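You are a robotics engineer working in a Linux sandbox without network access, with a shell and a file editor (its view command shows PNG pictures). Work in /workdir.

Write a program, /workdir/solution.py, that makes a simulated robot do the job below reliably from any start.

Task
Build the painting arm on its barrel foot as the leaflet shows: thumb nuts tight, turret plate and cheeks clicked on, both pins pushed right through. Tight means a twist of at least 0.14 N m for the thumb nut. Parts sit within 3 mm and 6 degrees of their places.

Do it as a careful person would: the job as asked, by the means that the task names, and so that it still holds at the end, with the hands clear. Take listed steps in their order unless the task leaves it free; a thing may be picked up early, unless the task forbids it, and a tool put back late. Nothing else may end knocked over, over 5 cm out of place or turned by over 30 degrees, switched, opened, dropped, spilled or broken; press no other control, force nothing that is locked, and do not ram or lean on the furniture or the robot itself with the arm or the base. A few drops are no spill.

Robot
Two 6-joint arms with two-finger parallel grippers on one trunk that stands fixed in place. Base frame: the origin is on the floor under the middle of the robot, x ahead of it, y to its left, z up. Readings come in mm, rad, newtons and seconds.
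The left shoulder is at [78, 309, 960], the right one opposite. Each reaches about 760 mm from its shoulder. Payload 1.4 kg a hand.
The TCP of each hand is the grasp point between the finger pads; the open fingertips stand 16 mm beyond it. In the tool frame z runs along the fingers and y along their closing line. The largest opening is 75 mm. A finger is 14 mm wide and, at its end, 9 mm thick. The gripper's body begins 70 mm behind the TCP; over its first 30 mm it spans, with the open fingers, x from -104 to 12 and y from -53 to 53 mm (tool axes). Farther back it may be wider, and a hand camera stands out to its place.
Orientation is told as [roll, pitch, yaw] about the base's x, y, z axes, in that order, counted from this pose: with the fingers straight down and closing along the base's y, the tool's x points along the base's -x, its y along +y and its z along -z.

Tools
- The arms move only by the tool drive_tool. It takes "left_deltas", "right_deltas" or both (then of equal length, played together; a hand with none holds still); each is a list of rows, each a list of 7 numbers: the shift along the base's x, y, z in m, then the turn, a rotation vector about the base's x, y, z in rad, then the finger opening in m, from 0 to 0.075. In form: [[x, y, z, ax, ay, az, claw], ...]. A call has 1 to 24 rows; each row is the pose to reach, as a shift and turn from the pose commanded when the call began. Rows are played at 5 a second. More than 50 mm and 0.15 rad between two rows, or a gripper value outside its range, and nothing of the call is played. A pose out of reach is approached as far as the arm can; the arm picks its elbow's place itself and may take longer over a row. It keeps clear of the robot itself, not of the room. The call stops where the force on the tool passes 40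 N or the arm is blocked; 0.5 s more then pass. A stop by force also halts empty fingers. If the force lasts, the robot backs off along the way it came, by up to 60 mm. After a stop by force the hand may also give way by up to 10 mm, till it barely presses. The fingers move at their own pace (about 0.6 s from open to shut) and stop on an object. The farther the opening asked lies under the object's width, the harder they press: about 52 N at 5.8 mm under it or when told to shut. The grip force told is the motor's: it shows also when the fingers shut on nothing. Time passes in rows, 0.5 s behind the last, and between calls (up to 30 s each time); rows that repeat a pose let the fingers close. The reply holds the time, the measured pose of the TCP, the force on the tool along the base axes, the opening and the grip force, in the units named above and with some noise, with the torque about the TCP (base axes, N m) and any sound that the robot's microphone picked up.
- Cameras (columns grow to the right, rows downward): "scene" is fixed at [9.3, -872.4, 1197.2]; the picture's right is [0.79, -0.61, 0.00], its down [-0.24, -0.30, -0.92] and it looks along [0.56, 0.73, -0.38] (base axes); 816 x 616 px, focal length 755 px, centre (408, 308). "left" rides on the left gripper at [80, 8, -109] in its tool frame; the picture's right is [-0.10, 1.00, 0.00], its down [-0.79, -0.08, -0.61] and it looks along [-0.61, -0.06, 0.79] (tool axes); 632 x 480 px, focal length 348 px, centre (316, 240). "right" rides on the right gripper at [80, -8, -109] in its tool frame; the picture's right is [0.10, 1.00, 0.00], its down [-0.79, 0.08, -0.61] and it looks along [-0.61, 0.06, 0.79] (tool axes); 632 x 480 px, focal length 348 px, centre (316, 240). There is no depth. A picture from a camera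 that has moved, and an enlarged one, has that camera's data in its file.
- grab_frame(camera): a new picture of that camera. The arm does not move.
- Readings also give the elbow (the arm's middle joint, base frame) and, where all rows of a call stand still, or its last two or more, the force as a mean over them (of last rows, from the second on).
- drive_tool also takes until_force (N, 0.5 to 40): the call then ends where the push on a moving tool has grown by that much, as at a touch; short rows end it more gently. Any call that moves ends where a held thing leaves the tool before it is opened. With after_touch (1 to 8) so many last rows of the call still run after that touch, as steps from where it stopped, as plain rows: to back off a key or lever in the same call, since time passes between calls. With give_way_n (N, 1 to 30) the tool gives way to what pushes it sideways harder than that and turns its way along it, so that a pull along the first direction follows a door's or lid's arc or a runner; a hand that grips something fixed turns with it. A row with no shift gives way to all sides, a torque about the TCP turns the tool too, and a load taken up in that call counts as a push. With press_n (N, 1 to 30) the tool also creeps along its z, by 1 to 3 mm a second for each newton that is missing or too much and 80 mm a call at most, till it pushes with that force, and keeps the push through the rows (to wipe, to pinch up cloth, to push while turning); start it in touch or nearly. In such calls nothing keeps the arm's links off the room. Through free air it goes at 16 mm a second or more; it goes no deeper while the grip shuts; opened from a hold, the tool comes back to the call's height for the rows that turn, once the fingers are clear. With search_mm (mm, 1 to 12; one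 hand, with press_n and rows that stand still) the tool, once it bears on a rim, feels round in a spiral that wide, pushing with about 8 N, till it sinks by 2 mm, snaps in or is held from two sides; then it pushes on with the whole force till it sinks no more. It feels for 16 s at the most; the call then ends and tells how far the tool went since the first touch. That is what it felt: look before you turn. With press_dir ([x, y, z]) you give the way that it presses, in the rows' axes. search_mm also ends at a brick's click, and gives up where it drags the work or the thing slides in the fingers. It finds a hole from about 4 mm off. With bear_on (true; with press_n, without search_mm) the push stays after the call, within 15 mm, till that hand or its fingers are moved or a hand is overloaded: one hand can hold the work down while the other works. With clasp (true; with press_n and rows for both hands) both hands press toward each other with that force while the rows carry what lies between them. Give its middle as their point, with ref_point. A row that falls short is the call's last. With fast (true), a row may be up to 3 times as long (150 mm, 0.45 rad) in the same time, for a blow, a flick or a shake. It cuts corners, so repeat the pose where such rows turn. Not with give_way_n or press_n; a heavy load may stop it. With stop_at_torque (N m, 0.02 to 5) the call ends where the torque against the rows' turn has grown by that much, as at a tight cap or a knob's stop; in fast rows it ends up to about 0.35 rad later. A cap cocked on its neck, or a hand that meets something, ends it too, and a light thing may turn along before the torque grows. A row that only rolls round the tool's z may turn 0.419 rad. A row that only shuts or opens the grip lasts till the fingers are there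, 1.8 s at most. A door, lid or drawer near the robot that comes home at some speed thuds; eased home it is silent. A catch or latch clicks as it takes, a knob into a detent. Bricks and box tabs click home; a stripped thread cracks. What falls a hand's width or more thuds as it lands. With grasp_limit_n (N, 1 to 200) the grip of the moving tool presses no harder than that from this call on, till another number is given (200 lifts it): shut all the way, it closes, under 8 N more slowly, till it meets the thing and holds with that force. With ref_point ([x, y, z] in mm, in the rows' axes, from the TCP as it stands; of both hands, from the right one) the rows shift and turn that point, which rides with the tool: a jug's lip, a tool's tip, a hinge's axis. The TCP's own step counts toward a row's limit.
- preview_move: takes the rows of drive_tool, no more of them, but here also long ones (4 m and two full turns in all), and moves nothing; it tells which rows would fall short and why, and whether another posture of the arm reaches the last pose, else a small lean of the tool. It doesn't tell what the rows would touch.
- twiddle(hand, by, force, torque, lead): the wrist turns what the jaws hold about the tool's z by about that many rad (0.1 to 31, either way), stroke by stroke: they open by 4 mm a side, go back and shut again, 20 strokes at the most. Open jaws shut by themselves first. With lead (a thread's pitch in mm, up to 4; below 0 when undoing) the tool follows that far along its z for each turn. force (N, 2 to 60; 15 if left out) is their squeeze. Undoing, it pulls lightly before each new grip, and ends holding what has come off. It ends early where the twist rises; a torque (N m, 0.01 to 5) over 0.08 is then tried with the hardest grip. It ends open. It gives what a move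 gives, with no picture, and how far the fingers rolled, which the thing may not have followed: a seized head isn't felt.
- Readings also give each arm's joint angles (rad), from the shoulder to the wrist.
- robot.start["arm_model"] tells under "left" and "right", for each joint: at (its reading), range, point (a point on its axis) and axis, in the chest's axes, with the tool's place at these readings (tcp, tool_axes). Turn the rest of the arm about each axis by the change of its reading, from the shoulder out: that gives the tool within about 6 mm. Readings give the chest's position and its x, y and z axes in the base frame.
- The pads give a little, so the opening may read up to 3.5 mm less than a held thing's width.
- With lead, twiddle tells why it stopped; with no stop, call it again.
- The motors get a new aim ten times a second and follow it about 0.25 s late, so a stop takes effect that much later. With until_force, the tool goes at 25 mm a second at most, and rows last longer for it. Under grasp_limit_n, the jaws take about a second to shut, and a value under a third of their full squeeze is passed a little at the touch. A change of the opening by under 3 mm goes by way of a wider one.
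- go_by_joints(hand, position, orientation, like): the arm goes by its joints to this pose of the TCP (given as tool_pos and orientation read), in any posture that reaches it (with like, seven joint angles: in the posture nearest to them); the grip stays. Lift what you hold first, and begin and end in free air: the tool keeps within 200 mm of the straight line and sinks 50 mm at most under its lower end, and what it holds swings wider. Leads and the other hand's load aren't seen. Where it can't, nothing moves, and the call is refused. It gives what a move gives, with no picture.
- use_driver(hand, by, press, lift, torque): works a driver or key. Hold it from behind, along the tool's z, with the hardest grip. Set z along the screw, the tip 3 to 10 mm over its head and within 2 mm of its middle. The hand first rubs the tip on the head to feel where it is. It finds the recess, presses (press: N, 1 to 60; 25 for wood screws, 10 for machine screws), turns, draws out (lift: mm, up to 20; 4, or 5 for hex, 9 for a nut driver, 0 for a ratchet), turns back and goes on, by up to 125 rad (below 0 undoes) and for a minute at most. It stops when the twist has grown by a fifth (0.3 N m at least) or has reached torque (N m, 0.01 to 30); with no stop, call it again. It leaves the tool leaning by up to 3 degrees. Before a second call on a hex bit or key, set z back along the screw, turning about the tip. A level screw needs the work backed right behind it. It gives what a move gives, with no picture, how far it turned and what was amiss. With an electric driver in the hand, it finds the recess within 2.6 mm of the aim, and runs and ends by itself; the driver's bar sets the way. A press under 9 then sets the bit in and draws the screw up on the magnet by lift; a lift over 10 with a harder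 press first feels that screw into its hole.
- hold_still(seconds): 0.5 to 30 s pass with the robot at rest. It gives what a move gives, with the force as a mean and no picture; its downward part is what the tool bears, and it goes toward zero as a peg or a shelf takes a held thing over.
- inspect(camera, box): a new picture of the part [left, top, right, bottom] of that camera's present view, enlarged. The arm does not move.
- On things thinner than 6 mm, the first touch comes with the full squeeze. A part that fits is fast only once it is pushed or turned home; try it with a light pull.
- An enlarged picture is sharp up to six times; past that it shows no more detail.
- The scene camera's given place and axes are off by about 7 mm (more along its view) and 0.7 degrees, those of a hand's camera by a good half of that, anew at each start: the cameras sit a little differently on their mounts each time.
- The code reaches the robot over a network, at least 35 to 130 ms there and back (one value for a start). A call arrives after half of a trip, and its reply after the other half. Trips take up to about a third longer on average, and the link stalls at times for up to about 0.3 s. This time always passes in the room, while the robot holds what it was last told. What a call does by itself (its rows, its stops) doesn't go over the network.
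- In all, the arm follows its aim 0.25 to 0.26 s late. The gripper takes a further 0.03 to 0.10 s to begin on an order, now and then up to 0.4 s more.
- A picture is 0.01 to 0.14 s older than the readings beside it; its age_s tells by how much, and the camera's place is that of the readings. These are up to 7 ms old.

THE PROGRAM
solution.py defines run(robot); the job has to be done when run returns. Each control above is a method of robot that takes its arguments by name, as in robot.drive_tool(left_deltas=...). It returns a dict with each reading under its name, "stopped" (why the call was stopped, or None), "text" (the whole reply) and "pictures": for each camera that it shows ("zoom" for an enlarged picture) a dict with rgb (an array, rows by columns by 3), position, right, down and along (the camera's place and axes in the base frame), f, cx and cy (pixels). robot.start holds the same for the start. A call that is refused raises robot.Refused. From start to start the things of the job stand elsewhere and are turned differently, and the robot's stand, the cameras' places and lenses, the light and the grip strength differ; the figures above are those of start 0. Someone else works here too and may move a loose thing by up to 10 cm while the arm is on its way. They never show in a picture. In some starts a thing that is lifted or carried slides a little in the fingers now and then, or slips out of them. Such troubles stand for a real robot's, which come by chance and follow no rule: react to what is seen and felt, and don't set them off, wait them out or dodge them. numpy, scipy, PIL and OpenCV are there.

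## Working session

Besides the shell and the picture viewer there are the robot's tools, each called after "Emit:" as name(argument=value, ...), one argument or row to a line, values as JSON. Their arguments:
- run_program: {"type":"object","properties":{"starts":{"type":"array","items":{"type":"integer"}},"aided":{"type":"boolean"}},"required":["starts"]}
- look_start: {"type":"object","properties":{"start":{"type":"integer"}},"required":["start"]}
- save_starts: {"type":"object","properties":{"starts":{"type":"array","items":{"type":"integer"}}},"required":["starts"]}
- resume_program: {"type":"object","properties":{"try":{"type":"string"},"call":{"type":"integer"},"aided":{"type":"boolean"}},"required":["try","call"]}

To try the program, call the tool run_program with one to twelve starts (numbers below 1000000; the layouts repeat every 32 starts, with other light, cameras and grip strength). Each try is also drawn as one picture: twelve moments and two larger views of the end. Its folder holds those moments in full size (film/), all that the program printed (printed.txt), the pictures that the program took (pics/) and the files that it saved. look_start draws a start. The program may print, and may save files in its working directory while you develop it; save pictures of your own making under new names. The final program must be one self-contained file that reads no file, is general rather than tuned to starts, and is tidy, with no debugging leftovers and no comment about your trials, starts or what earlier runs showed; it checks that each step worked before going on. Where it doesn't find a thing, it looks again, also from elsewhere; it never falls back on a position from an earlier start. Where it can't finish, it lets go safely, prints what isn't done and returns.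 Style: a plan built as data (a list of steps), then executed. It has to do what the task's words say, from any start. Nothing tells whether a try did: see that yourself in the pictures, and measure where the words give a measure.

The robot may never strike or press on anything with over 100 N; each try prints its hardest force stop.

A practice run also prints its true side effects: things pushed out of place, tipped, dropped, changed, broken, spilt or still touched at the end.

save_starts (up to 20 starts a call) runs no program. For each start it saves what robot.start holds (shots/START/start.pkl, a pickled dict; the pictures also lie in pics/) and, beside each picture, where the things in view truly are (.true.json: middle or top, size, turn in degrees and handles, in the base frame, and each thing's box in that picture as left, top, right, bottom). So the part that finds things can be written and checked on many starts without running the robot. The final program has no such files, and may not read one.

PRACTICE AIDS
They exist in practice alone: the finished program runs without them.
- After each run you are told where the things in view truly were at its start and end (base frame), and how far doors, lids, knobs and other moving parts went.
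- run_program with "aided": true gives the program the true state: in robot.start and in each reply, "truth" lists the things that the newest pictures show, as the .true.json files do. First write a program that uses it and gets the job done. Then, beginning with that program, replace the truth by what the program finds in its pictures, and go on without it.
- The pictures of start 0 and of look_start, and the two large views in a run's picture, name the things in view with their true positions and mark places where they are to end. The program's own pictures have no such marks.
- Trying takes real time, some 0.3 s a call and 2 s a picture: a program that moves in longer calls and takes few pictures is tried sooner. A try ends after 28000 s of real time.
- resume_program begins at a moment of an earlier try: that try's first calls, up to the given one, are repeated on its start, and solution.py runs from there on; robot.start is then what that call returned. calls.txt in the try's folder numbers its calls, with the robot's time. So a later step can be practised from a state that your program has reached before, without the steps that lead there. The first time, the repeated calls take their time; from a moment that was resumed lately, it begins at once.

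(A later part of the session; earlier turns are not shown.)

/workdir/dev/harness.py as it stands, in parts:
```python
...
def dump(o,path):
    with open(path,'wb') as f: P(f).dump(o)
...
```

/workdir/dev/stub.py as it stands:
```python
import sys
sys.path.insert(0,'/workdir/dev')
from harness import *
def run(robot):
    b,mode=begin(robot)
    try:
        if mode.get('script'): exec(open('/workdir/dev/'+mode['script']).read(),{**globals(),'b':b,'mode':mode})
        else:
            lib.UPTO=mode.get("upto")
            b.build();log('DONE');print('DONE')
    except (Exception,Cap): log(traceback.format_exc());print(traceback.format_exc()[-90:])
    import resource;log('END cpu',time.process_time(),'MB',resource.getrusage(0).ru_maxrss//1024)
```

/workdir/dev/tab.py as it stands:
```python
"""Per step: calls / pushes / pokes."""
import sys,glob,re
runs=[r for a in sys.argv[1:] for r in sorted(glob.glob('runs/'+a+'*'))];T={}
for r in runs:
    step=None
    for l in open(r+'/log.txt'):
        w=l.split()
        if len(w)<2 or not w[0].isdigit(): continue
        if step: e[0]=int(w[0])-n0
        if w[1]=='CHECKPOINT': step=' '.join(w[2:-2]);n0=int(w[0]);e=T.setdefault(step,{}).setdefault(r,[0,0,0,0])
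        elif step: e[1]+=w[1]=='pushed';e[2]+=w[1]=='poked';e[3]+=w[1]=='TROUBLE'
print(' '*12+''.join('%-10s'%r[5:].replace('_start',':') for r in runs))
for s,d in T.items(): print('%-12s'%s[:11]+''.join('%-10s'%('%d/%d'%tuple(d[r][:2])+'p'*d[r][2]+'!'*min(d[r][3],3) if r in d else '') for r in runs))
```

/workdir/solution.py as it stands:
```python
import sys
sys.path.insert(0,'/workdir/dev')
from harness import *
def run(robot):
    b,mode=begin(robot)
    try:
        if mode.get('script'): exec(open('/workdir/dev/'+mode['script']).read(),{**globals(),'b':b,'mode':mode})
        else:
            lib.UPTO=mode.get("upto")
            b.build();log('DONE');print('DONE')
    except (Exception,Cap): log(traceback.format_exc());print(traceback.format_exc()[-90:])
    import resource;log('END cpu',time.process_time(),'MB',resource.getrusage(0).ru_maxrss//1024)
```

```bash
cd /workdir && cat dev/harness.py | head -80; python - <<'EOF'
import json,time
json.dump({"cap":2600,"until":time.time()+8400},open('/workdir/dev/mode.json','w'))
EOF
cp dev/stub.py solution.py; rm -rf dev/src_030; cp -r src dev/src_030; df -h /workdir | tail -1; du -sh runs
```

```text
"""Dev harness: logging robot, checkpoints, offline replay."""
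import os
os.environ.setdefault('OMP_NUM_THREADS','1');os.environ.setdefault('OPENBLAS_NUM_THREADS','1')
import lib,pickle,time,io,json,traceback,glob
from lib import *
cv2.setNumThreads(1)
STATE=dict(n=0,t=0,f=None,t0=time.process_time(),ov=0,dir='.')
def fmt(x):
    if isinstance(x,(float,np.floating)): return '%.2f'%x
    if isinstance(x,np.ndarray) and x.shape==(6,): return '[%.1f %.1f %.1f|%.1f %.1f %.1f]'%(*x[:3],*(x[3:]/DEG))
    if isinstance(x,np.ndarray) and x.shape==(4,4): return fmt(gap(pose(),x))
    if isinstance(x,np.ndarray): return '['+' '.join('%.1f'%v for v in x.ravel())+']'
    if isinstance(x,(tuple,list)): return '('+' '.join(map(fmt,x))+')'
    return str(x)
def log(*a):
    if STATE['f'] is None: STATE['f']=open(STATE['dir']+'/log.txt','w')
    STATE['f'].write('%d '%STATE['n']+' '.join(map(fmt,a))+'\n');STATE['f'].flush()
def show(tag,views,bodies):
    os.makedirs(STATE['dir']+'/ov',exist_ok=True)
    for k,v in enumerate(views):
        cv2.imwrite(STATE['dir']+'/ov/%04d_%s_%d.jpg'%(STATE['n'],tag.replace(' ','_'),k),draw(v,bodies,'%d %s'%(STATE['n'],tag))[...,::-1],[1,90])
lib.log=log;lib.show=show
NAMED={id(v):k for k,v in vars(lib).items() if isinstance(v,(Kind,Shape))}
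NAMED.update({id(v.shape):k+'.shape' for k,v in vars(lib).items() if isinstance(v,Kind)})
NAMED.update({id(v):'PLAN[%d]'%k for k,v in enumerate(PLAN)});NAMED.update({id(v):'FINGERS[%d]'%k for k,v in FINGERS.items()})
NAMED.update({id(v):'LIMBS[%d]'%k for k,v in enumerate(LIMBS)})
def slim(d): return {k:v for k,v in d.items() if k not in('lifted','tint','mat','masks')}
def unslim(v,d): v.__dict__.update(slim(d))
View.__getstate__=lambda s:slim(s.__dict__);View.__setstate__=unslim
class P(pickle.Pickler):
    def persistent_id(s,o): return 'None' if isinstance(o,(Logged,Replay)) else NAMED.get(id(o))
class U(pickle.Unpickler):
    def persistent_load(s,k): return eval(k,vars(lib))
def dump(o,path):
    with open(path,'wb') as f: P(f).dump(o)
def load(path): return U(open(path,'rb')).load()
def strip(r):
    r=dict(r);r['pictures']={k:{a:b for a,b in p.items() if a!='rgb'} for k,p in r.get('pictures',{}).items()};return r
import hashlib
def key(r): return hashlib.md5(repr([r.get('time_s'),r.get('right_tool_pos'),r.get('left_force')]+[(k,p['rgb'][::9,::9].sum()) for k,p in r.get('pictures',{}).items()]).encode()).hexdigest()[:12]
class Cap(BaseException): pass
class Logged:
    def __init__(s,robot,n=0):
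        s.robot=robot;s.start=robot.start;s.Refused=robot.Refused;s.f=open('replies.pkl','wb');STATE['n']=n;s.truth=robot.start.get('truth',[])
        pickle.dump((n,'start',{},strip(s.start)),s.f)
    def __getattr__(s,name):
        def f(**k):
            STATE['n']+=1
            if STATE['n']>MODE.get('cap',2000) or time.time()>MODE.get('until',1e12): raise Cap('call cap')
            try: r=getattr(s.robot,name)(**k)
            except s.Refused as e: log('REFUSED',name,e);raise
            STATE['key']=key(r);pickle.dump((STATE['n'],name,k,strip(r)),s.f);s.f.flush();s.truth=r.get('truth',s.truth)
            if name not in('grab_frame','inspect'):
                extra=[l for l in r['text'].split('\n') if l.strip() and l.split(':')[0] not in r and 'picture' not in l[:12]]
                if extra or r['stopped']: log('  >',name,{a:b for a,b in k.items() if 'deltas' not in a},'STOP %s'%r['stopped'] if r['stopped'] else '',' / '.join(extra)[:420])
            return r
        return f
def replies(run):
    f=open(run+'/replies.pkl','rb');o=[]
    while True:
        try: o.append(pickle.load(f))
        except EOFError: return o
@functools.cache
def pic_numbers(run):
    nums=sorted({int(os.path.basename(f).split('_')[0]) for f in glob.glob(run+'/pics/*.png')});calls=[x[0] for x in replies(run) if x[1] in('grab_frame','inspect')]
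    return {0:0,**dict(zip(calls,nums[len(nums)-len(calls):]))}
def with_rgb(run,n,r):
    r=dict(r);r['pictures']={k:dict(p,rgb=cv2.imread(f'{run}/pics/{pic_numbers(run)[n]:03d}_{k}.png')[...,::-1].copy()) for k,p in r['pictures'].items()};return r
class Replay:
    Refused=KeyError
    def __init__(s,run,n=0):
        s.run=run;s.R={x[0]:x for x in replies(run)};STATE['n']=n;STATE['dir']='/workdir/view'
        if n==0: s.start=with_rgb(run,0,s.R[0][3])
    def __getattr__(s,name):
        def f(**k):
            STATE['n']+=1;n,nm,_,r=s.R[STATE['n']]
            if nm!=name: raise SystemExit(f'replay diverged at {n}: {nm} vs {name}')
            return with_rgb(s.run,n,r)
        return f
def checkpoint(b,tag=''):
/dev/vda        252G   11G   71G  13% /
8.5G	runs
```

Emit:
run_program(
  starts=[16,17,18,19,20,21,22,23,24,25,26,27],
)

```text
start 16: the program ran to its end; ended at 2326 s after 1739 calls; force stops 0; side effects: none; picture: runs/030_start16/film.png
truly, at the start (base frame, mm): base servo middle [303.0, -134.0, 782.0], turned 16.0 degrees; battery middle [566.0, 299.0, 764.0], turned 168.0 degrees; spacer middle [407.0, 304.0, 746.0], turned 179.0 degrees; spacer middle [640.0, 174.0, 746.0], turned -35.0 degrees; bridge plate middle [425.0, 70.0, 762.0], turned -90.0 degrees; bearing ring middle [430.0, 150.0, 763.0], turned -90.0 degrees; upper link middle [540.0, -375.0, 809.0], turned -90.0 degrees; forearm middle [627.0, -264.0, 759.0], turned -96.0 degrees; shoulder pin middle [346.0, -185.0, 767.0], turned -90.0 degrees; elbow pin middle [340.0, -245.0, 767.0], turned -90.0 degrees; wrist block middle [640.0, 43.0, 751.0], turned -143.0 degrees; wrist servo middle [571.0, -145.0, 767.0], turned 90.0 degrees; pink wrist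 brush middle [380.0, -365.0, 799.0], turned -90.0 degrees; thumb nut middle [380.0, 185.0, 758.0], turned -90.0 degrees; thumb nut middle [357.0, 330.0, 746.0], turned 97.0 degrees; turret plate middle [530.0, 132.0, 765.0], turned -90.0 degrees
truly, at the end (base frame, mm): base servo middle [460.0, -44.0, 800.0], turned -90.0 degrees; battery middle [460.0, -88.0, 788.0], turned 90.0 degrees; spacer middle [502.0, -55.0, 804.0], turned 177.0 degrees; spacer middle [418.0, -55.0, 804.0], turned -42.0 degrees; bridge plate middle [460.0, -55.0, 812.0], turned -90.0 degrees; bearing ring middle [460.0, -55.0, 818.0], turned -93.0 degrees; upper link middle [461.0, -31.0, 882.0], turned -90.0 degrees; forearm middle [461.0, -51.0, 927.0], turned -90.0 degrees; shoulder pin middle [458.0, -31.0, 864.0], turned -90.0 degrees; elbow pin middle [459.0, -32.0, 926.0], turned -90.0 degrees; wrist block middle [461.0, -116.0, 934.0], turned -90.0 degrees; wrist servo middle [461.0, -100.0, 949.0], turned -90.0 degrees; pink wrist brush middle [461.0, -134.0, 921.0], turned -89.0 degrees; thumb nut middle [502.0, -55.0, 821.0], turned -110.0 degrees; thumb nut middle [418.0, -55.0, 821.0], turned 73.0 degrees; turret plate middle [460.0, -48.0, 826.0], turned -90.0 degrees
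DONE

start 17: the program ran to its end; ended at 2134 s after 1616 calls; force stops 1, the hardest at 52 N; side effects: none; picture: runs/030_start17/film.png
truly, at the start (base frame, mm): base servo middle [606.0, 166.0, 770.0], turned -64.0 degrees; battery middle [295.0, 224.0, 776.0], turned 159.0 degrees; spacer middle [364.0, 136.0, 758.0], turned -132.0 degrees; spacer middle [265.0, 112.0, 746.0], turned 120.0 degrees; bridge plate middle [425.0, 70.0, 762.0], turned -90.0 degrees; bearing ring middle [430.0, 150.0, 763.0], turned -90.0 degrees; upper link middle [540.0, -375.0, 809.0], turned -90.0 degrees; forearm middle [478.0, -167.0, 771.0], turned 2.0 degrees; shoulder pin middle [346.0, -185.0, 767.0], turned -90.0 degrees; elbow pin middle [340.0, -245.0, 767.0], turned -90.0 degrees; wrist block middle [598.0, -92.0, 751.0], turned -89.0 degrees; wrist servo middle [619.0, -435.0, 755.0], turned 177.0 degrees; pink wrist brush middle [380.0, -365.0, 799.0], turned -90.0 degrees; thumb nut middle [380.0, 185.0, 758.0], turned -90.0 degrees; thumb nut middle [357.0, 315.0, 746.0], turned 86.0 degrees; turret plate middle [530.0, 132.0, 765.0], turned -90.0 degrees
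truly, at the end (base frame, mm): base servo middle [460.0, -44.0, 800.0], turned -90.0 degrees; battery middle [460.0, -88.0, 788.0], turned 90.0 degrees; spacer middle [502.0, -55.0, 804.0], turned -138.0 degrees; spacer middle [418.0, -54.0, 804.0], turned 72.0 degrees; bridge plate middle [460.0, -54.0, 812.0], turned -90.0 degrees; bearing ring middle [460.0, -54.0, 818.0], turned -91.0 degrees; upper link middle [460.0, -31.0, 882.0], turned -90.0 degrees; forearm middle [461.0, -50.0, 927.0], turned -90.0 degrees; shoulder pin middle [458.0, -31.0, 864.0], turned -90.0 degrees; elbow pin middle [459.0, -32.0, 926.0], turned -90.0 degrees; wrist block middle [461.0, -116.0, 934.0], turned -89.0 degrees; wrist servo middle [461.0, -100.0, 949.0], turned -89.0 degrees; pink wrist brush middle [461.0, -134.0, 921.0], turned -86.0 degrees; thumb nut middle [418.0, -55.0, 821.0], turned -110.0 degrees; thumb nut middle [502.0, -55.0, 821.0], turned 66.0 degrees; turret plate middle [460.0, -48.0, 826.0], turned -90.0 degrees
DONE

start 18: the program ran to its end; ended at 2494 s after 1872 calls; force stops 4, the hardest at 40 N; side effects: none; picture: runs/030_start18/film.png
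truly, at the start (base frame, mm): base servo middle [400.0, 8.0, 782.0], turned -105.0 degrees; battery middle [335.0, 198.0, 776.0], turned -32.0 degrees; spacer middle [412.0, 170.0, 758.0], turned -17.0 degrees; spacer middle [365.0, 88.0, 758.0], turned 81.0 degrees; bridge plate middle [475.0, 120.0, 762.0], turned -90.0 degrees; bearing ring middle [480.0, 200.0, 763.0], turned -90.0 degrees; upper link middle [590.0, -325.0, 809.0], turned -90.0 degrees; forearm middle [647.0, 21.0, 755.0], turned -143.0 degrees; shoulder pin middle [396.0, -135.0, 767.0], turned -90.0 degrees; elbow pin middle [390.0, -195.0, 767.0], turned -90.0 degrees; wrist block middle [481.0, -424.0, 751.0], turned -40.0 degrees; wrist servo middle [663.0, -354.0, 755.0], turned 4.0 degrees; pink wrist brush middle [430.0, -315.0, 799.0], turned -90.0 degrees; thumb nut middle [428.0, 218.0, 758.0], turned -81.0 degrees; thumb nut middle [404.0, 292.0, 758.0], turned 85.0 degrees; turret plate middle [580.0, 182.0, 765.0], turned -90.0 degrees
truly, at the end (base frame, mm): base servo middle [511.0, 5.0, 800.0], turned -90.0 degrees; battery middle [511.0, -38.0, 788.0], turned -90.0 degrees; spacer middle [552.0, -5.0, 804.0], turned -17.0 degrees; spacer middle [469.0, -4.0, 804.0], turned 78.0 degrees; bridge plate middle [511.0, -5.0, 812.0], turned -91.0 degrees; bearing ring middle [511.0, -5.0, 818.0], turned -91.0 degrees; upper link middle [510.0, 19.0, 882.0], turned -88.0 degrees; forearm middle [511.0, -1.0, 927.0], turned -88.0 degrees; shoulder pin middle [508.0, 19.0, 863.0], turned -89.0 degrees; elbow pin middle [508.0, 18.0, 926.0], turned -88.0 degrees; wrist block middle [513.0, -66.0, 934.0], turned -87.0 degrees; wrist servo middle [513.0, -50.0, 949.0], turned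 -87.0 degrees; pink wrist brush middle [514.0, -85.0, 921.0], turned -87.0 degrees; thumb nut middle [552.0, -5.0, 821.0], turned -106.0 degrees; thumb nut middle [468.0, -5.0, 821.0], turned 62.0 degrees; turret plate middle [510.0, 2.0, 826.0], turned -89.0 degrees
DONE

start 19: the program ran to its end; ended at 2571 s after 1860 calls; force stops 0; side effects: none; picture: runs/030_start19/film.png
truly, at the start (base frame, mm): base servo middle [356.0, 124.0, 782.0], turned 171.0 degrees; battery middle [402.0, -63.0, 776.0], turned -94.0 degrees; spacer middle [384.0, -130.0, 758.0], turned -167.0 degrees; spacer middle [367.0, 25.0, 758.0], turned 34.0 degrees; bridge plate middle [475.0, 20.0, 762.0], turned -90.0 degrees; bearing ring middle [480.0, 100.0, 763.0], turned -90.0 degrees; upper link middle [590.0, -425.0, 809.0], turned -90.0 degrees; forearm middle [686.0, -8.0, 759.0], turned 66.0 degrees; shoulder pin middle [396.0, -235.0, 767.0], turned -90.0 degrees; elbow pin middle [390.0, -295.0, 767.0], turned -90.0 degrees; wrist block middle [454.0, -313.0, 763.0], turned 70.0 degrees; wrist servo middle [338.0, -354.0, 767.0], turned -178.0 degrees; pink wrist brush middle [430.0, -415.0, 799.0], turned -90.0 degrees; thumb nut middle [430.0, 113.0, 758.0], turned 130.0 degrees; thumb nut middle [553.0, 279.0, 746.0], turned 91.0 degrees; turret plate middle [580.0, 82.0, 765.0], turned -90.0 degrees
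truly, at the end (base frame, mm): base servo middle [511.0, -95.0, 800.0], turned -90.0 degrees; battery middle [511.0, -138.0, 788.0], turned -90.0 degrees; spacer middle [469.0, -105.0, 804.0], turned -164.0 degrees; spacer middle [553.0, -105.0, 804.0], turned -43.0 degrees; bridge plate middle [511.0, -105.0, 812.0], turned -90.0 degrees; upper link middle [511.0, -81.0, 882.0], turned -92.0 degrees; forearm middle [510.0, -101.0, 927.0], turned -92.0 degrees; shoulder pin middle [509.0, -81.0, 864.0], turned -92.0 degrees; elbow pin middle [509.0, -82.0, 926.0], turned -92.0 degrees; wrist block middle [509.0, -166.0, 934.0], turned -92.0 degrees; wrist servo middle [509.0, -150.0, 949.0], turned -92.0 degrees; pink wrist brush middle [508.0, -184.0, 921.0], turned -108.0 degrees; thumb nut middle [553.0, -105.0, 821.0], turned 114.0 degrees; thumb nut middle [469.0, -105.0, 821.0], turned 65.0 degrees; turret plate middle [511.0, -98.0, 826.0], turned -91.0 degrees; shoulder cheek middle [526.0, -81.0, 849.0], turned -92.0 degrees
DONE

start 20: the program ran to its end; ended at 2325 s after 1626 calls; force stops 0; side effects: none; picture: runs/030_start20/film.png
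truly, at the start (base frame, mm): base servo middle [269.0, 202.0, 770.0], turned 89.0 degrees; battery middle [623.0, 73.0, 748.0], turned 3.0 degrees; spacer middle [405.0, -97.0, 758.0], turned -127.0 degrees; spacer middle [547.0, 106.0, 758.0], turned -25.0 degrees; bridge plate middle [425.0, 120.0, 762.0], turned -90.0 degrees; bearing ring middle [430.0, 200.0, 763.0], turned -90.0 degrees; upper link middle [540.0, -325.0, 809.0], turned -90.0 degrees; forearm middle [579.0, -135.0, 759.0], turned 173.0 degrees; shoulder pin middle [346.0, -135.0, 767.0], turned -90.0 degrees; elbow pin middle [340.0, -195.0, 767.0], turned -90.0 degrees; wrist block middle [325.0, -382.0, 759.0], turned 111.0 degrees; wrist servo middle [302.0, -9.0, 767.0], turned -15.0 degrees; pink wrist brush middle [380.0, -315.0, 799.0], turned -90.0 degrees; thumb nut middle [356.0, 218.0, 758.0], turned 146.0 degrees; thumb nut middle [412.0, 370.0, 746.0], turned 45.0 degrees; turret plate middle [530.0, 182.0, 765.0], turned -90.0 degrees
truly, at the end (base frame, mm): base servo middle [460.0, 6.0, 800.0], turned -90.0 degrees; battery middle [460.0, -38.0, 788.0], turned -90.0 degrees; spacer middle [503.0, -5.0, 804.0], turned -130.0 degrees; spacer middle [418.0, -4.0, 804.0], turned 108.0 degrees; bridge plate middle [461.0, -4.0, 812.0], turned -91.0 degrees; bearing ring middle [460.0, -5.0, 818.0], turned -90.0 degrees; upper link middle [460.0, 19.0, 882.0], turned -90.0 degrees; forearm middle [460.0, 0.0, 927.0], turned -90.0 degrees; shoulder pin middle [458.0, 19.0, 864.0], turned -90.0 degrees; elbow pin middle [458.0, 18.0, 926.0], turned -90.0 degrees; wrist block middle [461.0, -66.0, 934.0], turned -89.0 degrees; wrist servo middle [461.0, -50.0, 949.0], turned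 -89.0 degrees; pink wrist brush middle [461.0, -84.0, 921.0], turned -91.0 degrees; thumb nut middle [502.0, -5.0, 821.0], turned 119.0 degrees; thumb nut middle [418.0, -5.0, 821.0], turned 18.0 degrees; turret plate middle [460.0, 2.0, 826.0], turned -90.0 degrees
DONE

start 21: the program ran to its end; ended at 2444 s after 1843 calls; force stops 0; side effects: none; picture: runs/030_start21/film.png
truly, at the start (base frame, mm): base servo middle [395.0, 270.0, 770.0], turned 24.0 degrees; battery middle [360.0, -58.0, 776.0], turned -170.0 degrees; spacer middle [575.0, 264.0, 746.0], turned -107.0 degrees; spacer middle [408.0, -103.0, 758.0], turned -3.0 degrees; bridge plate middle [475.0, 20.0, 762.0], turned -90.0 degrees; bearing ring middle [480.0, 100.0, 763.0], turned -90.0 degrees; upper link middle [590.0, -425.0, 809.0], turned -90.0 degrees; forearm middle [685.0, 30.0, 759.0], turned 93.0 degrees; shoulder pin middle [396.0, -235.0, 767.0], turned -90.0 degrees; elbow pin middle [390.0, -295.0, 767.0], turned -90.0 degrees; wrist block middle [617.0, -46.0, 763.0], turned 107.0 degrees; wrist servo middle [335.0, -109.0, 767.0], turned 74.0 degrees; pink wrist brush middle [430.0, -415.0, 799.0], turned -90.0 degrees; thumb nut middle [430.0, 153.0, 758.0], turned -114.0 degrees; thumb nut middle [465.0, 263.0, 746.0], turned 65.0 degrees; turret plate middle [580.0, 82.0, 765.0], turned -90.0 degrees
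truly, at the end (base frame, mm): base servo middle [511.0, -95.0, 800.0], turned -90.0 degrees; battery middle [511.0, -138.0, 788.0], turned 90.0 degrees; spacer middle [469.0, -105.0, 804.0], turned -101.0 degrees; spacer middle [553.0, -105.0, 804.0], turned 165.0 degrees; bridge plate middle [511.0, -105.0, 812.0], turned -90.0 degrees; bearing ring middle [511.0, -105.0, 818.0], turned -89.0 degrees; upper link middle [511.0, -82.0, 882.0], turned -91.0 degrees; forearm middle [511.0, -101.0, 927.0], turned -91.0 degrees; shoulder pin middle [508.0, -81.0, 864.0], turned -91.0 degrees; elbow pin middle [509.0, -82.0, 926.0], turned -91.0 degrees; wrist block middle [509.0, -166.0, 934.0], turned -92.0 degrees; wrist servo middle [509.0, -150.0, 949.0], turned -92.0 degrees; pink wrist brush middle [509.0, -184.0, 921.0], turned -92.0 degrees; thumb nut middle [553.0, -105.0, 821.0], turned -132.0 degrees; thumb nut middle [469.0, -105.0, 821.0], turned 36.0 degrees; turret plate middle [511.0, -98.0, 826.0], turned -91.0 degrees
DONE

start 22: the program ran to its end; ended at 205 s after 114 calls; force stops 0; side effects: pa cell is still touched; picture: runs/030_start22/film.png
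truly, at the start (base frame, mm): base servo middle [346.0, 248.0, 782.0], turned 58.0 degrees; battery middle [364.0, 63.0, 776.0], turned -174.0 degrees; spacer middle [322.0, 451.0, 746.0], turned 127.0 degrees; spacer middle [549.0, 348.0, 758.0], turned -28.0 degrees; bridge plate middle [475.0, 170.0, 762.0], turned -90.0 degrees; bearing ring middle [480.0, 250.0, 763.0], turned -90.0 degrees; upper link middle [590.0, -275.0, 809.0], turned -90.0 degrees; forearm middle [619.0, -140.0, 774.0], turned -100.0 degrees; shoulder pin middle [396.0, -85.0, 767.0], turned -90.0 degrees; elbow pin middle [390.0, -145.0, 767.0], turned -90.0 degrees; wrist block middle [304.0, -83.0, 751.0], turned -79.0 degrees; wrist servo middle [378.0, -340.0, 755.0], turned -164.0 degrees; pink wrist brush middle [430.0, -265.0, 799.0], turned -90.0 degrees; thumb nut middle [425.0, 268.0, 758.0], turned 150.0 degrees; thumb nut middle [417.0, 380.0, 750.0], turned 0.0 degrees; turret plate middle [580.0, 232.0, 765.0], turned -90.0 degrees
truly, at the end (base frame, mm): base servo middle [346.0, 248.0, 782.0], turned 58.0 degrees; battery middle [509.0, 12.0, 828.0], turned 90.0 degrees; spacer middle [322.0, 451.0, 746.0], turned 127.0 degrees; spacer middle [549.0, 348.0, 758.0], turned -29.0 degrees; bridge plate middle [475.0, 170.0, 762.0], turned -90.0 degrees; bearing ring middle [480.0, 250.0, 763.0], turned -90.0 degrees; upper link middle [590.0, -275.0, 809.0], turned -90.0 degrees; forearm middle [505.0, -239.0, 771.0], turned -90.0 degrees; shoulder pin middle [396.0, -85.0, 767.0], turned -90.0 degrees; elbow pin middle [390.0, -145.0, 767.0], turned -90.0 degrees; wrist block middle [304.0, -83.0, 751.0], turned -79.0 degrees; wrist servo middle [378.0, -340.0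, 755.0], turned -164.0 degrees; pink wrist brush middle [430.0, -265.0, 799.0], turned -90.0 degrees; thumb nut middle [425.0, 268.0, 758.0], turned 149.0 degrees; thumb nut middle [417.0, 380.0, 750.0], turned 0.0 degrees; turret plate middle [580.0, 232.0, 765.0], turned -90.0 degrees
  r = _umath_linalg.det(a, signature=signature)
 raise LinAlgError("SVD did not converge")
numpy.linalg.LinAlgError: SVD did not converge

start 23: the program ran to its end; ended at 1246 s after 816 calls; force stops 0; side effects: pa turret is still touched; picture: runs/030_start23/film.png
truly, at the start (base frame, mm): base servo middle [344.0, -64.0, 782.0], turned -24.0 degrees; battery middle [334.0, 186.0, 776.0], turned -121.0 degrees; spacer middle [337.0, 259.0, 758.0], turned -146.0 degrees; spacer middle [320.0, 122.0, 746.0], turned 87.0 degrees; bridge plate middle [475.0, 70.0, 762.0], turned -90.0 degrees; bearing ring middle [480.0, 150.0, 763.0], turned -90.0 degrees; upper link middle [590.0, -375.0, 809.0], turned -90.0 degrees; forearm middle [516.0, -249.0, 771.0], turned -17.0 degrees; shoulder pin middle [396.0, -185.0, 767.0], turned -90.0 degrees; elbow pin middle [390.0, -245.0, 767.0], turned -90.0 degrees; wrist block middle [679.0, -192.0, 751.0], turned 11.0 degrees; wrist servo middle [312.0, -243.0, 755.0], turned -76.0 degrees; pink wrist brush middle [430.0, -365.0, 799.0], turned -90.0 degrees; thumb nut middle [428.0, 158.0, 758.0], turned 127.0 degrees; thumb nut middle [496.0, 337.0, 746.0], turned 11.0 degrees; turret plate middle [580.0, 132.0, 765.0], turned -90.0 degrees
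truly, at the end (base frame, mm): base servo middle [510.0, -45.0, 800.0], turned -90.0 degrees; battery middle [510.0, -89.0, 788.0], turned -90.0 degrees; spacer middle [552.0, -55.0, 804.0], turned -114.0 degrees; spacer middle [468.0, -54.0, 804.0], turned -159.0 degrees; bridge plate middle [510.0, -55.0, 812.0], turned -90.0 degrees; bearing ring middle [510.0, -55.0, 818.0], turned -92.0 degrees; upper link middle [590.0, -375.0, 809.0], turned -90.0 degrees; forearm middle [516.0, -249.0, 771.0], turned -17.0 degrees; shoulder pin middle [396.0, -185.0, 767.0], turned -90.0 degrees; elbow pin middle [390.0, -245.0, 767.0], turned -90.0 degrees; wrist block middle [679.0, -192.0, 751.0], turned 11.0 degrees; wrist servo middle [312.0, -243.0, 755.0], turned -76.0 degrees; pink wrist brush middle [430.0, -365.0, 799.0], turned -90.0 degrees; thumb nut middle [468.0, -55.0, 821.0], turned 101.0 degrees; thumb nut middle [552.0, -55.0, 821.0], turned -14.0 degrees; turret plate middle [507.0, -51.0, 848.0], turned -91.0 degrees
  r = _umath_linalg.det(a, signature=signature)
 raise LinAlgError("SVD did not converge")
numpy.linalg.LinAlgError: SVD did not converge

start 24: the program ran to its end; ended at 225 s after 92 calls; force stops 0; side effects: none; picture: runs/030_start24/film.png
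truly, at the start (base frame, mm): base servo middle [409.0, -18.0, 782.0], turned -63.0 degrees; battery middle [426.0, 257.0, 753.0], turned 5.0 degrees; spacer middle [691.0, -83.0, 746.0], turned -111.0 degrees; spacer middle [387.0, 107.0, 758.0], turned -169.0 degrees; bridge plate middle [525.0, 20.0, 762.0], turned -90.0 degrees; bearing ring middle [530.0, 100.0, 763.0], turned -90.0 degrees; upper link middle [640.0, -425.0, 809.0], turned -90.0 degrees; forearm middle [726.0, -362.0, 748.0], turned 71.0 degrees; shoulder pin middle [446.0, -235.0, 767.0], turned -90.0 degrees; elbow pin middle [440.0, -295.0, 767.0], turned -90.0 degrees; wrist block middle [551.0, -228.0, 763.0], turned 28.0 degrees; wrist servo middle [540.0, -389.0, 767.0], turned 44.0 degrees; pink wrist brush middle [480.0, -415.0, 799.0], turned -90.0 degrees; thumb nut middle [480.0, 135.0, 758.0], turned -90.0 degrees; thumb nut middle [486.0, 272.0, 746.0], turned -99.0 degrees; turret plate middle [630.0, 82.0, 765.0], turned -90.0 degrees
truly, at the end (base frame, mm): base servo middle [409.0, -18.0, 782.0], turned -63.0 degrees; battery middle [426.0, 257.0, 753.0], turned 5.0 degrees; spacer middle [691.0, -83.0, 746.0], turned -111.0 degrees; bridge plate middle [525.0, 20.0, 762.0], turned -90.0 degrees; upper link middle [640.0, -425.0, 809.0], turned -90.0 degrees; forearm middle [723.0, -203.0, 748.0], turned 72.0 degrees; shoulder pin middle [446.0, -235.0, 767.0], turned -90.0 degrees; elbow pin middle [440.0, -295.0, 767.0], turned -90.0 degrees; wrist block middle [551.0, -228.0, 763.0], turned 28.0 degrees; wrist servo middle [540.0, -389.0, 767.0], turned 44.0 degrees; pink wrist brush middle [480.0, -415.0, 799.0], turned -90.0 degrees; turret plate middle [630.0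, 82.0, 765.0], turned -90.0 degrees; shoulder cheek middle [630.0, 175.0, 780.0], turned -90.0 degrees; barrel foot middle [560.0, -105.0, 790.0], turned -90.0 degrees; painting arm leaflet middle [894.0, -151.0, 873.0], turned -86.0 degrees; arm kit board middle [530.0, -125.0, 781.0], turned -90.0 degrees
  r = _umath_linalg.det(a, signature=signature)
 raise LinAlgError("SVD did not converge")
numpy.linalg.LinAlgError: SVD did not converge

start 25: the program ran to its end; ended at 677 s after 356 calls; force stops 0; side effects: none; picture: runs/030_start25/film.png
truly, at the start (base frame, mm): base servo middle [605.0, 367.0, 770.0], turned 133.0 degrees; battery middle [359.0, 134.0, 764.0], turned 34.0 degrees; spacer middle [393.0, 191.0, 758.0], turned 148.0 degrees; spacer middle [736.0, 106.0, 746.0], turned 136.0 degrees; bridge plate middle [525.0, 120.0, 762.0], turned -90.0 degrees; bearing ring middle [530.0, 200.0, 763.0], turned -90.0 degrees; upper link middle [640.0, -325.0, 809.0], turned -90.0 degrees; forearm middle [558.0, -259.0, 771.0], turned -102.0 degrees; shoulder pin middle [446.0, -135.0, 767.0], turned -90.0 degrees; elbow pin middle [440.0, -195.0, 767.0], turned -90.0 degrees; wrist block middle [557.0, -114.0, 763.0], turned -90.0 degrees; wrist servo middle [734.0, -271.0, 755.0], turned -160.0 degrees; pink wrist brush middle [480.0, -315.0, 799.0], turned -90.0 degrees; thumb nut middle [464.0, 211.0, 758.0], turned 174.0 degrees; thumb nut middle [472.0, 307.0, 758.0], turned -117.0 degrees; turret plate middle [630.0, 182.0, 765.0], turned -90.0 degrees
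truly, at the end (base frame, mm): base servo middle [560.0, 5.0, 800.0], turned -90.0 degrees; battery middle [560.0, -39.0, 788.0], turned -90.0 degrees; spacer middle [603.0, -5.0, 804.0], turned 154.0 degrees; spacer middle [736.0, 106.0, 746.0], turned 136.0 degrees; bridge plate middle [525.0, 120.0, 762.0], turned -90.0 degrees; bearing ring middle [530.0, 200.0, 763.0], turned -90.0 degrees; upper link middle [640.0, -325.0, 809.0], turned -90.0 degrees; forearm middle [558.0, -259.0, 771.0], turned -102.0 degrees; shoulder pin middle [446.0, -135.0, 767.0], turned -90.0 degrees; elbow pin middle [440.0, -195.0, 767.0], turned -90.0 degrees; wrist block middle [532.0, -133.0, 763.0], turned -60.0 degrees; wrist servo middle [734.0, -271.0, 755.0], turned -160.0 degrees; pink wrist brush middle [480.0, -315.0, 799.0], turned -90.0 degrees; thumb nut middle [464.0, 211.0, 758.0], turned 174.0 degrees; thumb nut middle [472.0, 307.0, 758.0], turned -117.0 degrees; turret plate middle [630.0, 181.0, 765.0], turned -90.0 degrees
tep.name}: {trouble}")
lib.Impasse: near spacer: there is no way to take hold of the part

start 26: the program ran to its end; ended at 2093 s after 1525 calls; force stops 0; side effects: none; picture: runs/030_start26/film.png
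truly, at the start (base frame, mm): base servo middle [460.0, -227.0, 782.0], turned -134.0 degrees; battery middle [567.0, -39.0, 776.0], turned 109.0 degrees; spacer middle [343.0, 115.0, 758.0], turned -108.0 degrees; spacer middle [271.0, -47.0, 746.0], turned -155.0 degrees; bridge plate middle [425.0, 70.0, 762.0], turned -90.0 degrees; bearing ring middle [430.0, 150.0, 763.0], turned -90.0 degrees; upper link middle [540.0, -375.0, 809.0], turned -90.0 degrees; forearm middle [324.0, -463.0, 763.0], turned -128.0 degrees; shoulder pin middle [346.0, -185.0, 767.0], turned -90.0 degrees; elbow pin middle [340.0, -245.0, 767.0], turned -90.0 degrees; wrist block middle [441.0, -303.0, 763.0], turned -28.0 degrees; wrist servo middle [610.0, -419.0, 755.0], turned -20.0 degrees; pink wrist brush middle [380.0, -365.0, 799.0], turned -90.0 degrees; thumb nut middle [354.0, 150.0, 758.0], turned 16.0 degrees; thumb nut middle [403.0, 336.0, 746.0], turned -29.0 degrees; turret plate middle [530.0, 132.0, 765.0], turned -90.0 degrees
truly, at the end (base frame, mm): base servo middle [460.0, -44.0, 800.0], turned -90.0 degrees; battery middle [460.0, -88.0, 788.0], turned 90.0 degrees; spacer middle [502.0, -55.0, 804.0], turned -108.0 degrees; spacer middle [418.0, -54.0, 804.0], turned -157.0 degrees; bridge plate middle [460.0, -54.0, 812.0], turned -91.0 degrees; bearing ring middle [460.0, -54.0, 818.0], turned -92.0 degrees; upper link middle [460.0, -31.0, 882.0], turned -90.0 degrees; forearm middle [460.0, -50.0, 927.0], turned -90.0 degrees; shoulder pin middle [458.0, -30.0, 864.0], turned -90.0 degrees; elbow pin middle [458.0, -32.0, 926.0], turned -90.0 degrees; wrist block middle [461.0, -115.0, 934.0], turned -90.0 degrees; wrist servo middle [461.0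, -99.0, 949.0], turned -90.0 degrees; pink wrist brush middle [461.0, -134.0, 921.0], turned -86.0 degrees; thumb nut middle [502.0, -54.0, 821.0], turned -8.0 degrees; thumb nut middle [418.0, -54.0, 821.0], turned -49.0 degrees; turret plate middle [460.0, -48.0, 826.0], turned -90.0 degrees
DONE

start 27: the program ran to its end; ended at 2150 s after 1567 calls; force stops 0; side effects: none; picture: runs/030_start27/film.png
truly, at the start (base frame, mm): base servo middle [571.0, 54.0, 750.0], turned 90.0 degrees; battery middle [286.0, 248.0, 764.0], turned 9.0 degrees; spacer middle [326.0, 235.0, 746.0], turned -10.0 degrees; spacer middle [357.0, 294.0, 746.0], turned 38.0 degrees; bridge plate middle [375.0, 20.0, 762.0], turned -90.0 degrees; bearing ring middle [380.0, 100.0, 763.0], turned -90.0 degrees; upper link middle [490.0, -425.0, 809.0], turned -90.0 degrees; forearm middle [255.0, -112.0, 771.0], turned -73.0 degrees; shoulder pin middle [296.0, -235.0, 767.0], turned -90.0 degrees; elbow pin middle [290.0, -295.0, 767.0], turned -90.0 degrees; wrist block middle [540.0, -48.0, 760.0], turned -2.0 degrees; wrist servo middle [268.0, -346.0, 767.0], turned -3.0 degrees; pink wrist brush middle [330.0, -415.0, 799.0], turned -90.0 degrees; thumb nut middle [325.0, 122.0, 758.0], turned 151.0 degrees; thumb nut middle [343.0, 182.0, 758.0], turned 11.0 degrees; turret plate middle [480.0, 82.0, 765.0], turned -90.0 degrees
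truly, at the end (base frame, mm): base servo middle [410.0, -94.0, 800.0], turned -90.0 degrees; battery middle [409.0, -138.0, 788.0], turned -90.0 degrees; spacer middle [368.0, -104.0, 804.0], turned 120.0 degrees; spacer middle [452.0, -105.0, 804.0], turned 42.0 degrees; bridge plate middle [410.0, -104.0, 812.0], turned -90.0 degrees; upper link middle [410.0, -81.0, 882.0], turned -90.0 degrees; forearm middle [410.0, -100.0, 927.0], turned -90.0 degrees; shoulder pin middle [408.0, -80.0, 864.0], turned -90.0 degrees; elbow pin middle [408.0, -82.0, 926.0], turned -90.0 degrees; wrist block middle [410.0, -166.0, 934.0], turned -90.0 degrees; wrist servo middle [410.0, -150.0, 949.0], turned -90.0 degrees; pink wrist brush middle [410.0, -184.0, 921.0], turned -90.0 degrees; thumb nut middle [452.0, -104.0, 821.0], turned 130.0 degrees; thumb nut middle [368.0, -104.0, 821.0], turned -12.0 degrees; turret plate middle [410.0, -98.0, 826.0], turned -90.0 degrees; shoulder cheek middle [395.0, -80.0, 849.0], turned -90.0 degrees
DONE
```

```bash
cd /workdir; for s in 22 23 24; do echo == $s; grep -B4 -A40 Traceback runs/030_start$s/log.txt | grep -v '\^\^\|~~' | cut -c1-220 | tail -28; done; python dev/tab.py 030
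```

```text
== 22
    b.build();log('DONE');print('DONE')
  File "/workdir/src/70_build.py", line 698, in build
    self.persist(self.fit, step, 8)
  File "/workdir/src/70_build.py", line 650, in persist
    return action(step)
  File "/workdir/src/70_build.py", line 563, in fit
    self.bring(part, step)
  File "/workdir/src/70_build.py", line 550, in bring
    self.insert(arm, step)
  File "/workdir/src/70_build.py", line 337, in insert
    self.line_up(arm, step)
  File "/workdir/src/70_build.py", line 283, in line_up
    self.run_up(arm, self.tool_at(arm, step, step.stroke + 4), self.way(step))
  File "/workdir/src/60_bench.py", line 115, in run_up
    self.straight(arm, shifted(goal, -10 * way), 5)
  File "/workdir/src/60_bench.py", line 104, in straight
    move, count = gap(start, goal), int(pieces(start, goal, step)) + 1
  File "/workdir/src/00_geom.py", line 88, in gap
    return np.r_[B[:3, 3] - A[:3, 3], rotvec(B[:3, :3] @ A[:3, :3].T)]
  File "/workdir/src/00_geom.py", line 34, in rotvec
    return Rotation.from_matrix(R).as_rotvec()
  File "scipy/spatial/transform/_rotation.pyx", line 1159, in scipy.spatial.transform._rotation.Rotation.from_matrix
    u, s, vh = gufunc(a, signature=signature)
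    raise LinAlgError("SVD did not converge")
numpy.linalg.LinAlgError: SVD did not converge

== 23
    b.build();log('DONE');print('DONE')
  File "/workdir/src/70_build.py", line 698, in build
    self.persist(self.fit, step, 8)
  File "/workdir/src/70_build.py", line 650, in persist
    return action(step)
  File "/workdir/src/70_build.py", line 563, in fit
    self.bring(part, step)
  File "/workdir/src/70_build.py", line 550, in bring
    self.insert(arm, step)
  File "/workdir/src/70_build.py", line 337, in insert
    self.line_up(arm, step)
  File "/workdir/src/70_build.py", line 283, in line_up
    self.run_up(arm, self.tool_at(arm, step, step.stroke + 4), self.way(step))
  File "/workdir/src/60_bench.py", line 115, in run_up
    self.straight(arm, shifted(goal, -10 * way), 5)
  File "/workdir/src/60_bench.py", line 104, in straight
    move, count = gap(start, goal), int(pieces(start, goal, step)) + 1
  File "/workdir/src/00_geom.py", line 88, in gap
    return np.r_[B[:3, 3] - A[:3, 3], rotvec(B[:3, :3] @ A[:3, :3].T)]
  File "/workdir/src/00_geom.py", line 34, in rotvec
    return Rotation.from_matrix(R).as_rotvec()
  File "scipy/spatial/transform/_rotation.pyx", line 1159, in scipy.spatial.transform._rotation.Rotation.from_matrix
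    u, s, vh = gufunc(a, signature=signature)
    raise LinAlgError("SVD did not converge")
numpy.linalg.LinAlgError: SVD did not converge

== 24
  File "solution.py", line 10, in run
    b.build();log('DONE');print('DONE')
  File "/workdir/src/70_build.py", line 689, in build
    self.prepare(); self.prepared = 1  # DEV
  File "/workdir/src/70_build.py", line 681, in prepare
    self.persist(self.make_ready, step, 3)
  File "/workdir/src/70_build.py", line 650, in persist
    return action(step)
  File "/workdir/src/70_build.py", line 540, in make_ready
    self.advance(part, planner, direct=False)
  File "/workdir/src/70_build.py", line 513, in advance
    self.pick(part, move, -far * way)
  File "/workdir/src/70_build.py", line 100, in pick
    stopped = self.straight(arm, grasp, 5, until_force=15)["stopped"]
  File "/workdir/src/60_bench.py", line 104, in straight
    move, count = gap(start, goal), int(pieces(start, goal, step)) + 1
  File "/workdir/src/00_geom.py", line 88, in gap
    return np.r_[B[:3, 3] - A[:3, 3], rotvec(B[:3, :3] @ A[:3, :3].T)]
  File "/workdir/src/00_geom.py", line 34, in rotvec
    return Rotation.from_matrix(R).as_rotvec()
  File "scipy/spatial/transform/_rotation.pyx", line 1159, in scipy.spatial.transform._rotation.Rotation.from_matrix
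    u, s, vh = gufunc(a, signature=signature)
    raise LinAlgError("SVD did not converge")
numpy.linalg.LinAlgError: SVD did not converge

92 END cpu 123.34 MB 366
            030:16    030:17    030:18    030:19    030:20    030:21    030:22    030:23    030:24    030:25    030:26    030:27    
prepare     36/0      33/0      71/0!     0/0       31/0      30/0      35/0      0/0       39/0!!!   39/0!!!   0/0       33/0      
battery     72/1      41/1      78/1      55/1      118/2     49/1      26/0      47/1                52/1      38/1      72/1      
base servo  50/1      68/1      83/2      58/1      58/1      82/1                51/1                152/1!    80/1      116/1     
far spacer  61/1      55/1      96/3      112/4     83/1      83/1                107/3               49/1      45/1      58/1      
near spacer 105/3!    75/1!     86/1      125/4     90/3      100/3               60/1                9/0!!!    61/1      80/1      
bridge plat 55/1      33/1      100/4!    74/1!     94/4      74/3                44/1                          49/1      60/1      
far thumb n 186/1     201/1     186/1     201/1     179/1     186/1               204/1                         189/1     180/1     
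near thumb  219/2     177/1     202/1     200/1     183/1     200/1               172/1                         212/3     179/1     
bearing rin 87/3      52/3      68/3      41/1      52/2      66/1                57/3                          45/1      40/1      
turret plat 56/1      45/1      75/1      115/1!    57/1      75/1                23/0                          62/1      50/1      
far cheek   61/1      78/1      63/1      56/2      33/1      60/1                                              57/1      43/1      
near cheek  46/1      42/1      76/1      50/1      36/1      90/3                                              41/1      62/1      
upper link  80/1      57/1      87/1      69/1      46/1      63/1                                              51/1      45/1      
shoulder pi 149/4p    151/1p!!! 133/4p    159/4p    144/2p    160/5p                                            134/1p    132/2p    
forearm     60/1      95/1      68/1      129/1     92/1      158/1ppp                                          60/1      55/1      
elbow pin   90/1p     155/1p!!! 111/1p    98/1p     90/1p     81/1p                                             114/2p    117/1p    
wrist block 105/2     68/1      54/1      88/1      64/1      92/1                                              64/1      53/1      
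wrist servo 80/1      62/1      84/1      71/1      44/1      65/1                                              90/1!     50/1      
brush       70/1      75/1      80/1      93/1      71/1      60/1                                              66/1      70/1      
inspect     14/0      10/0      14/0      13/0      12/0      14/0                                              12/0      13/0      
```

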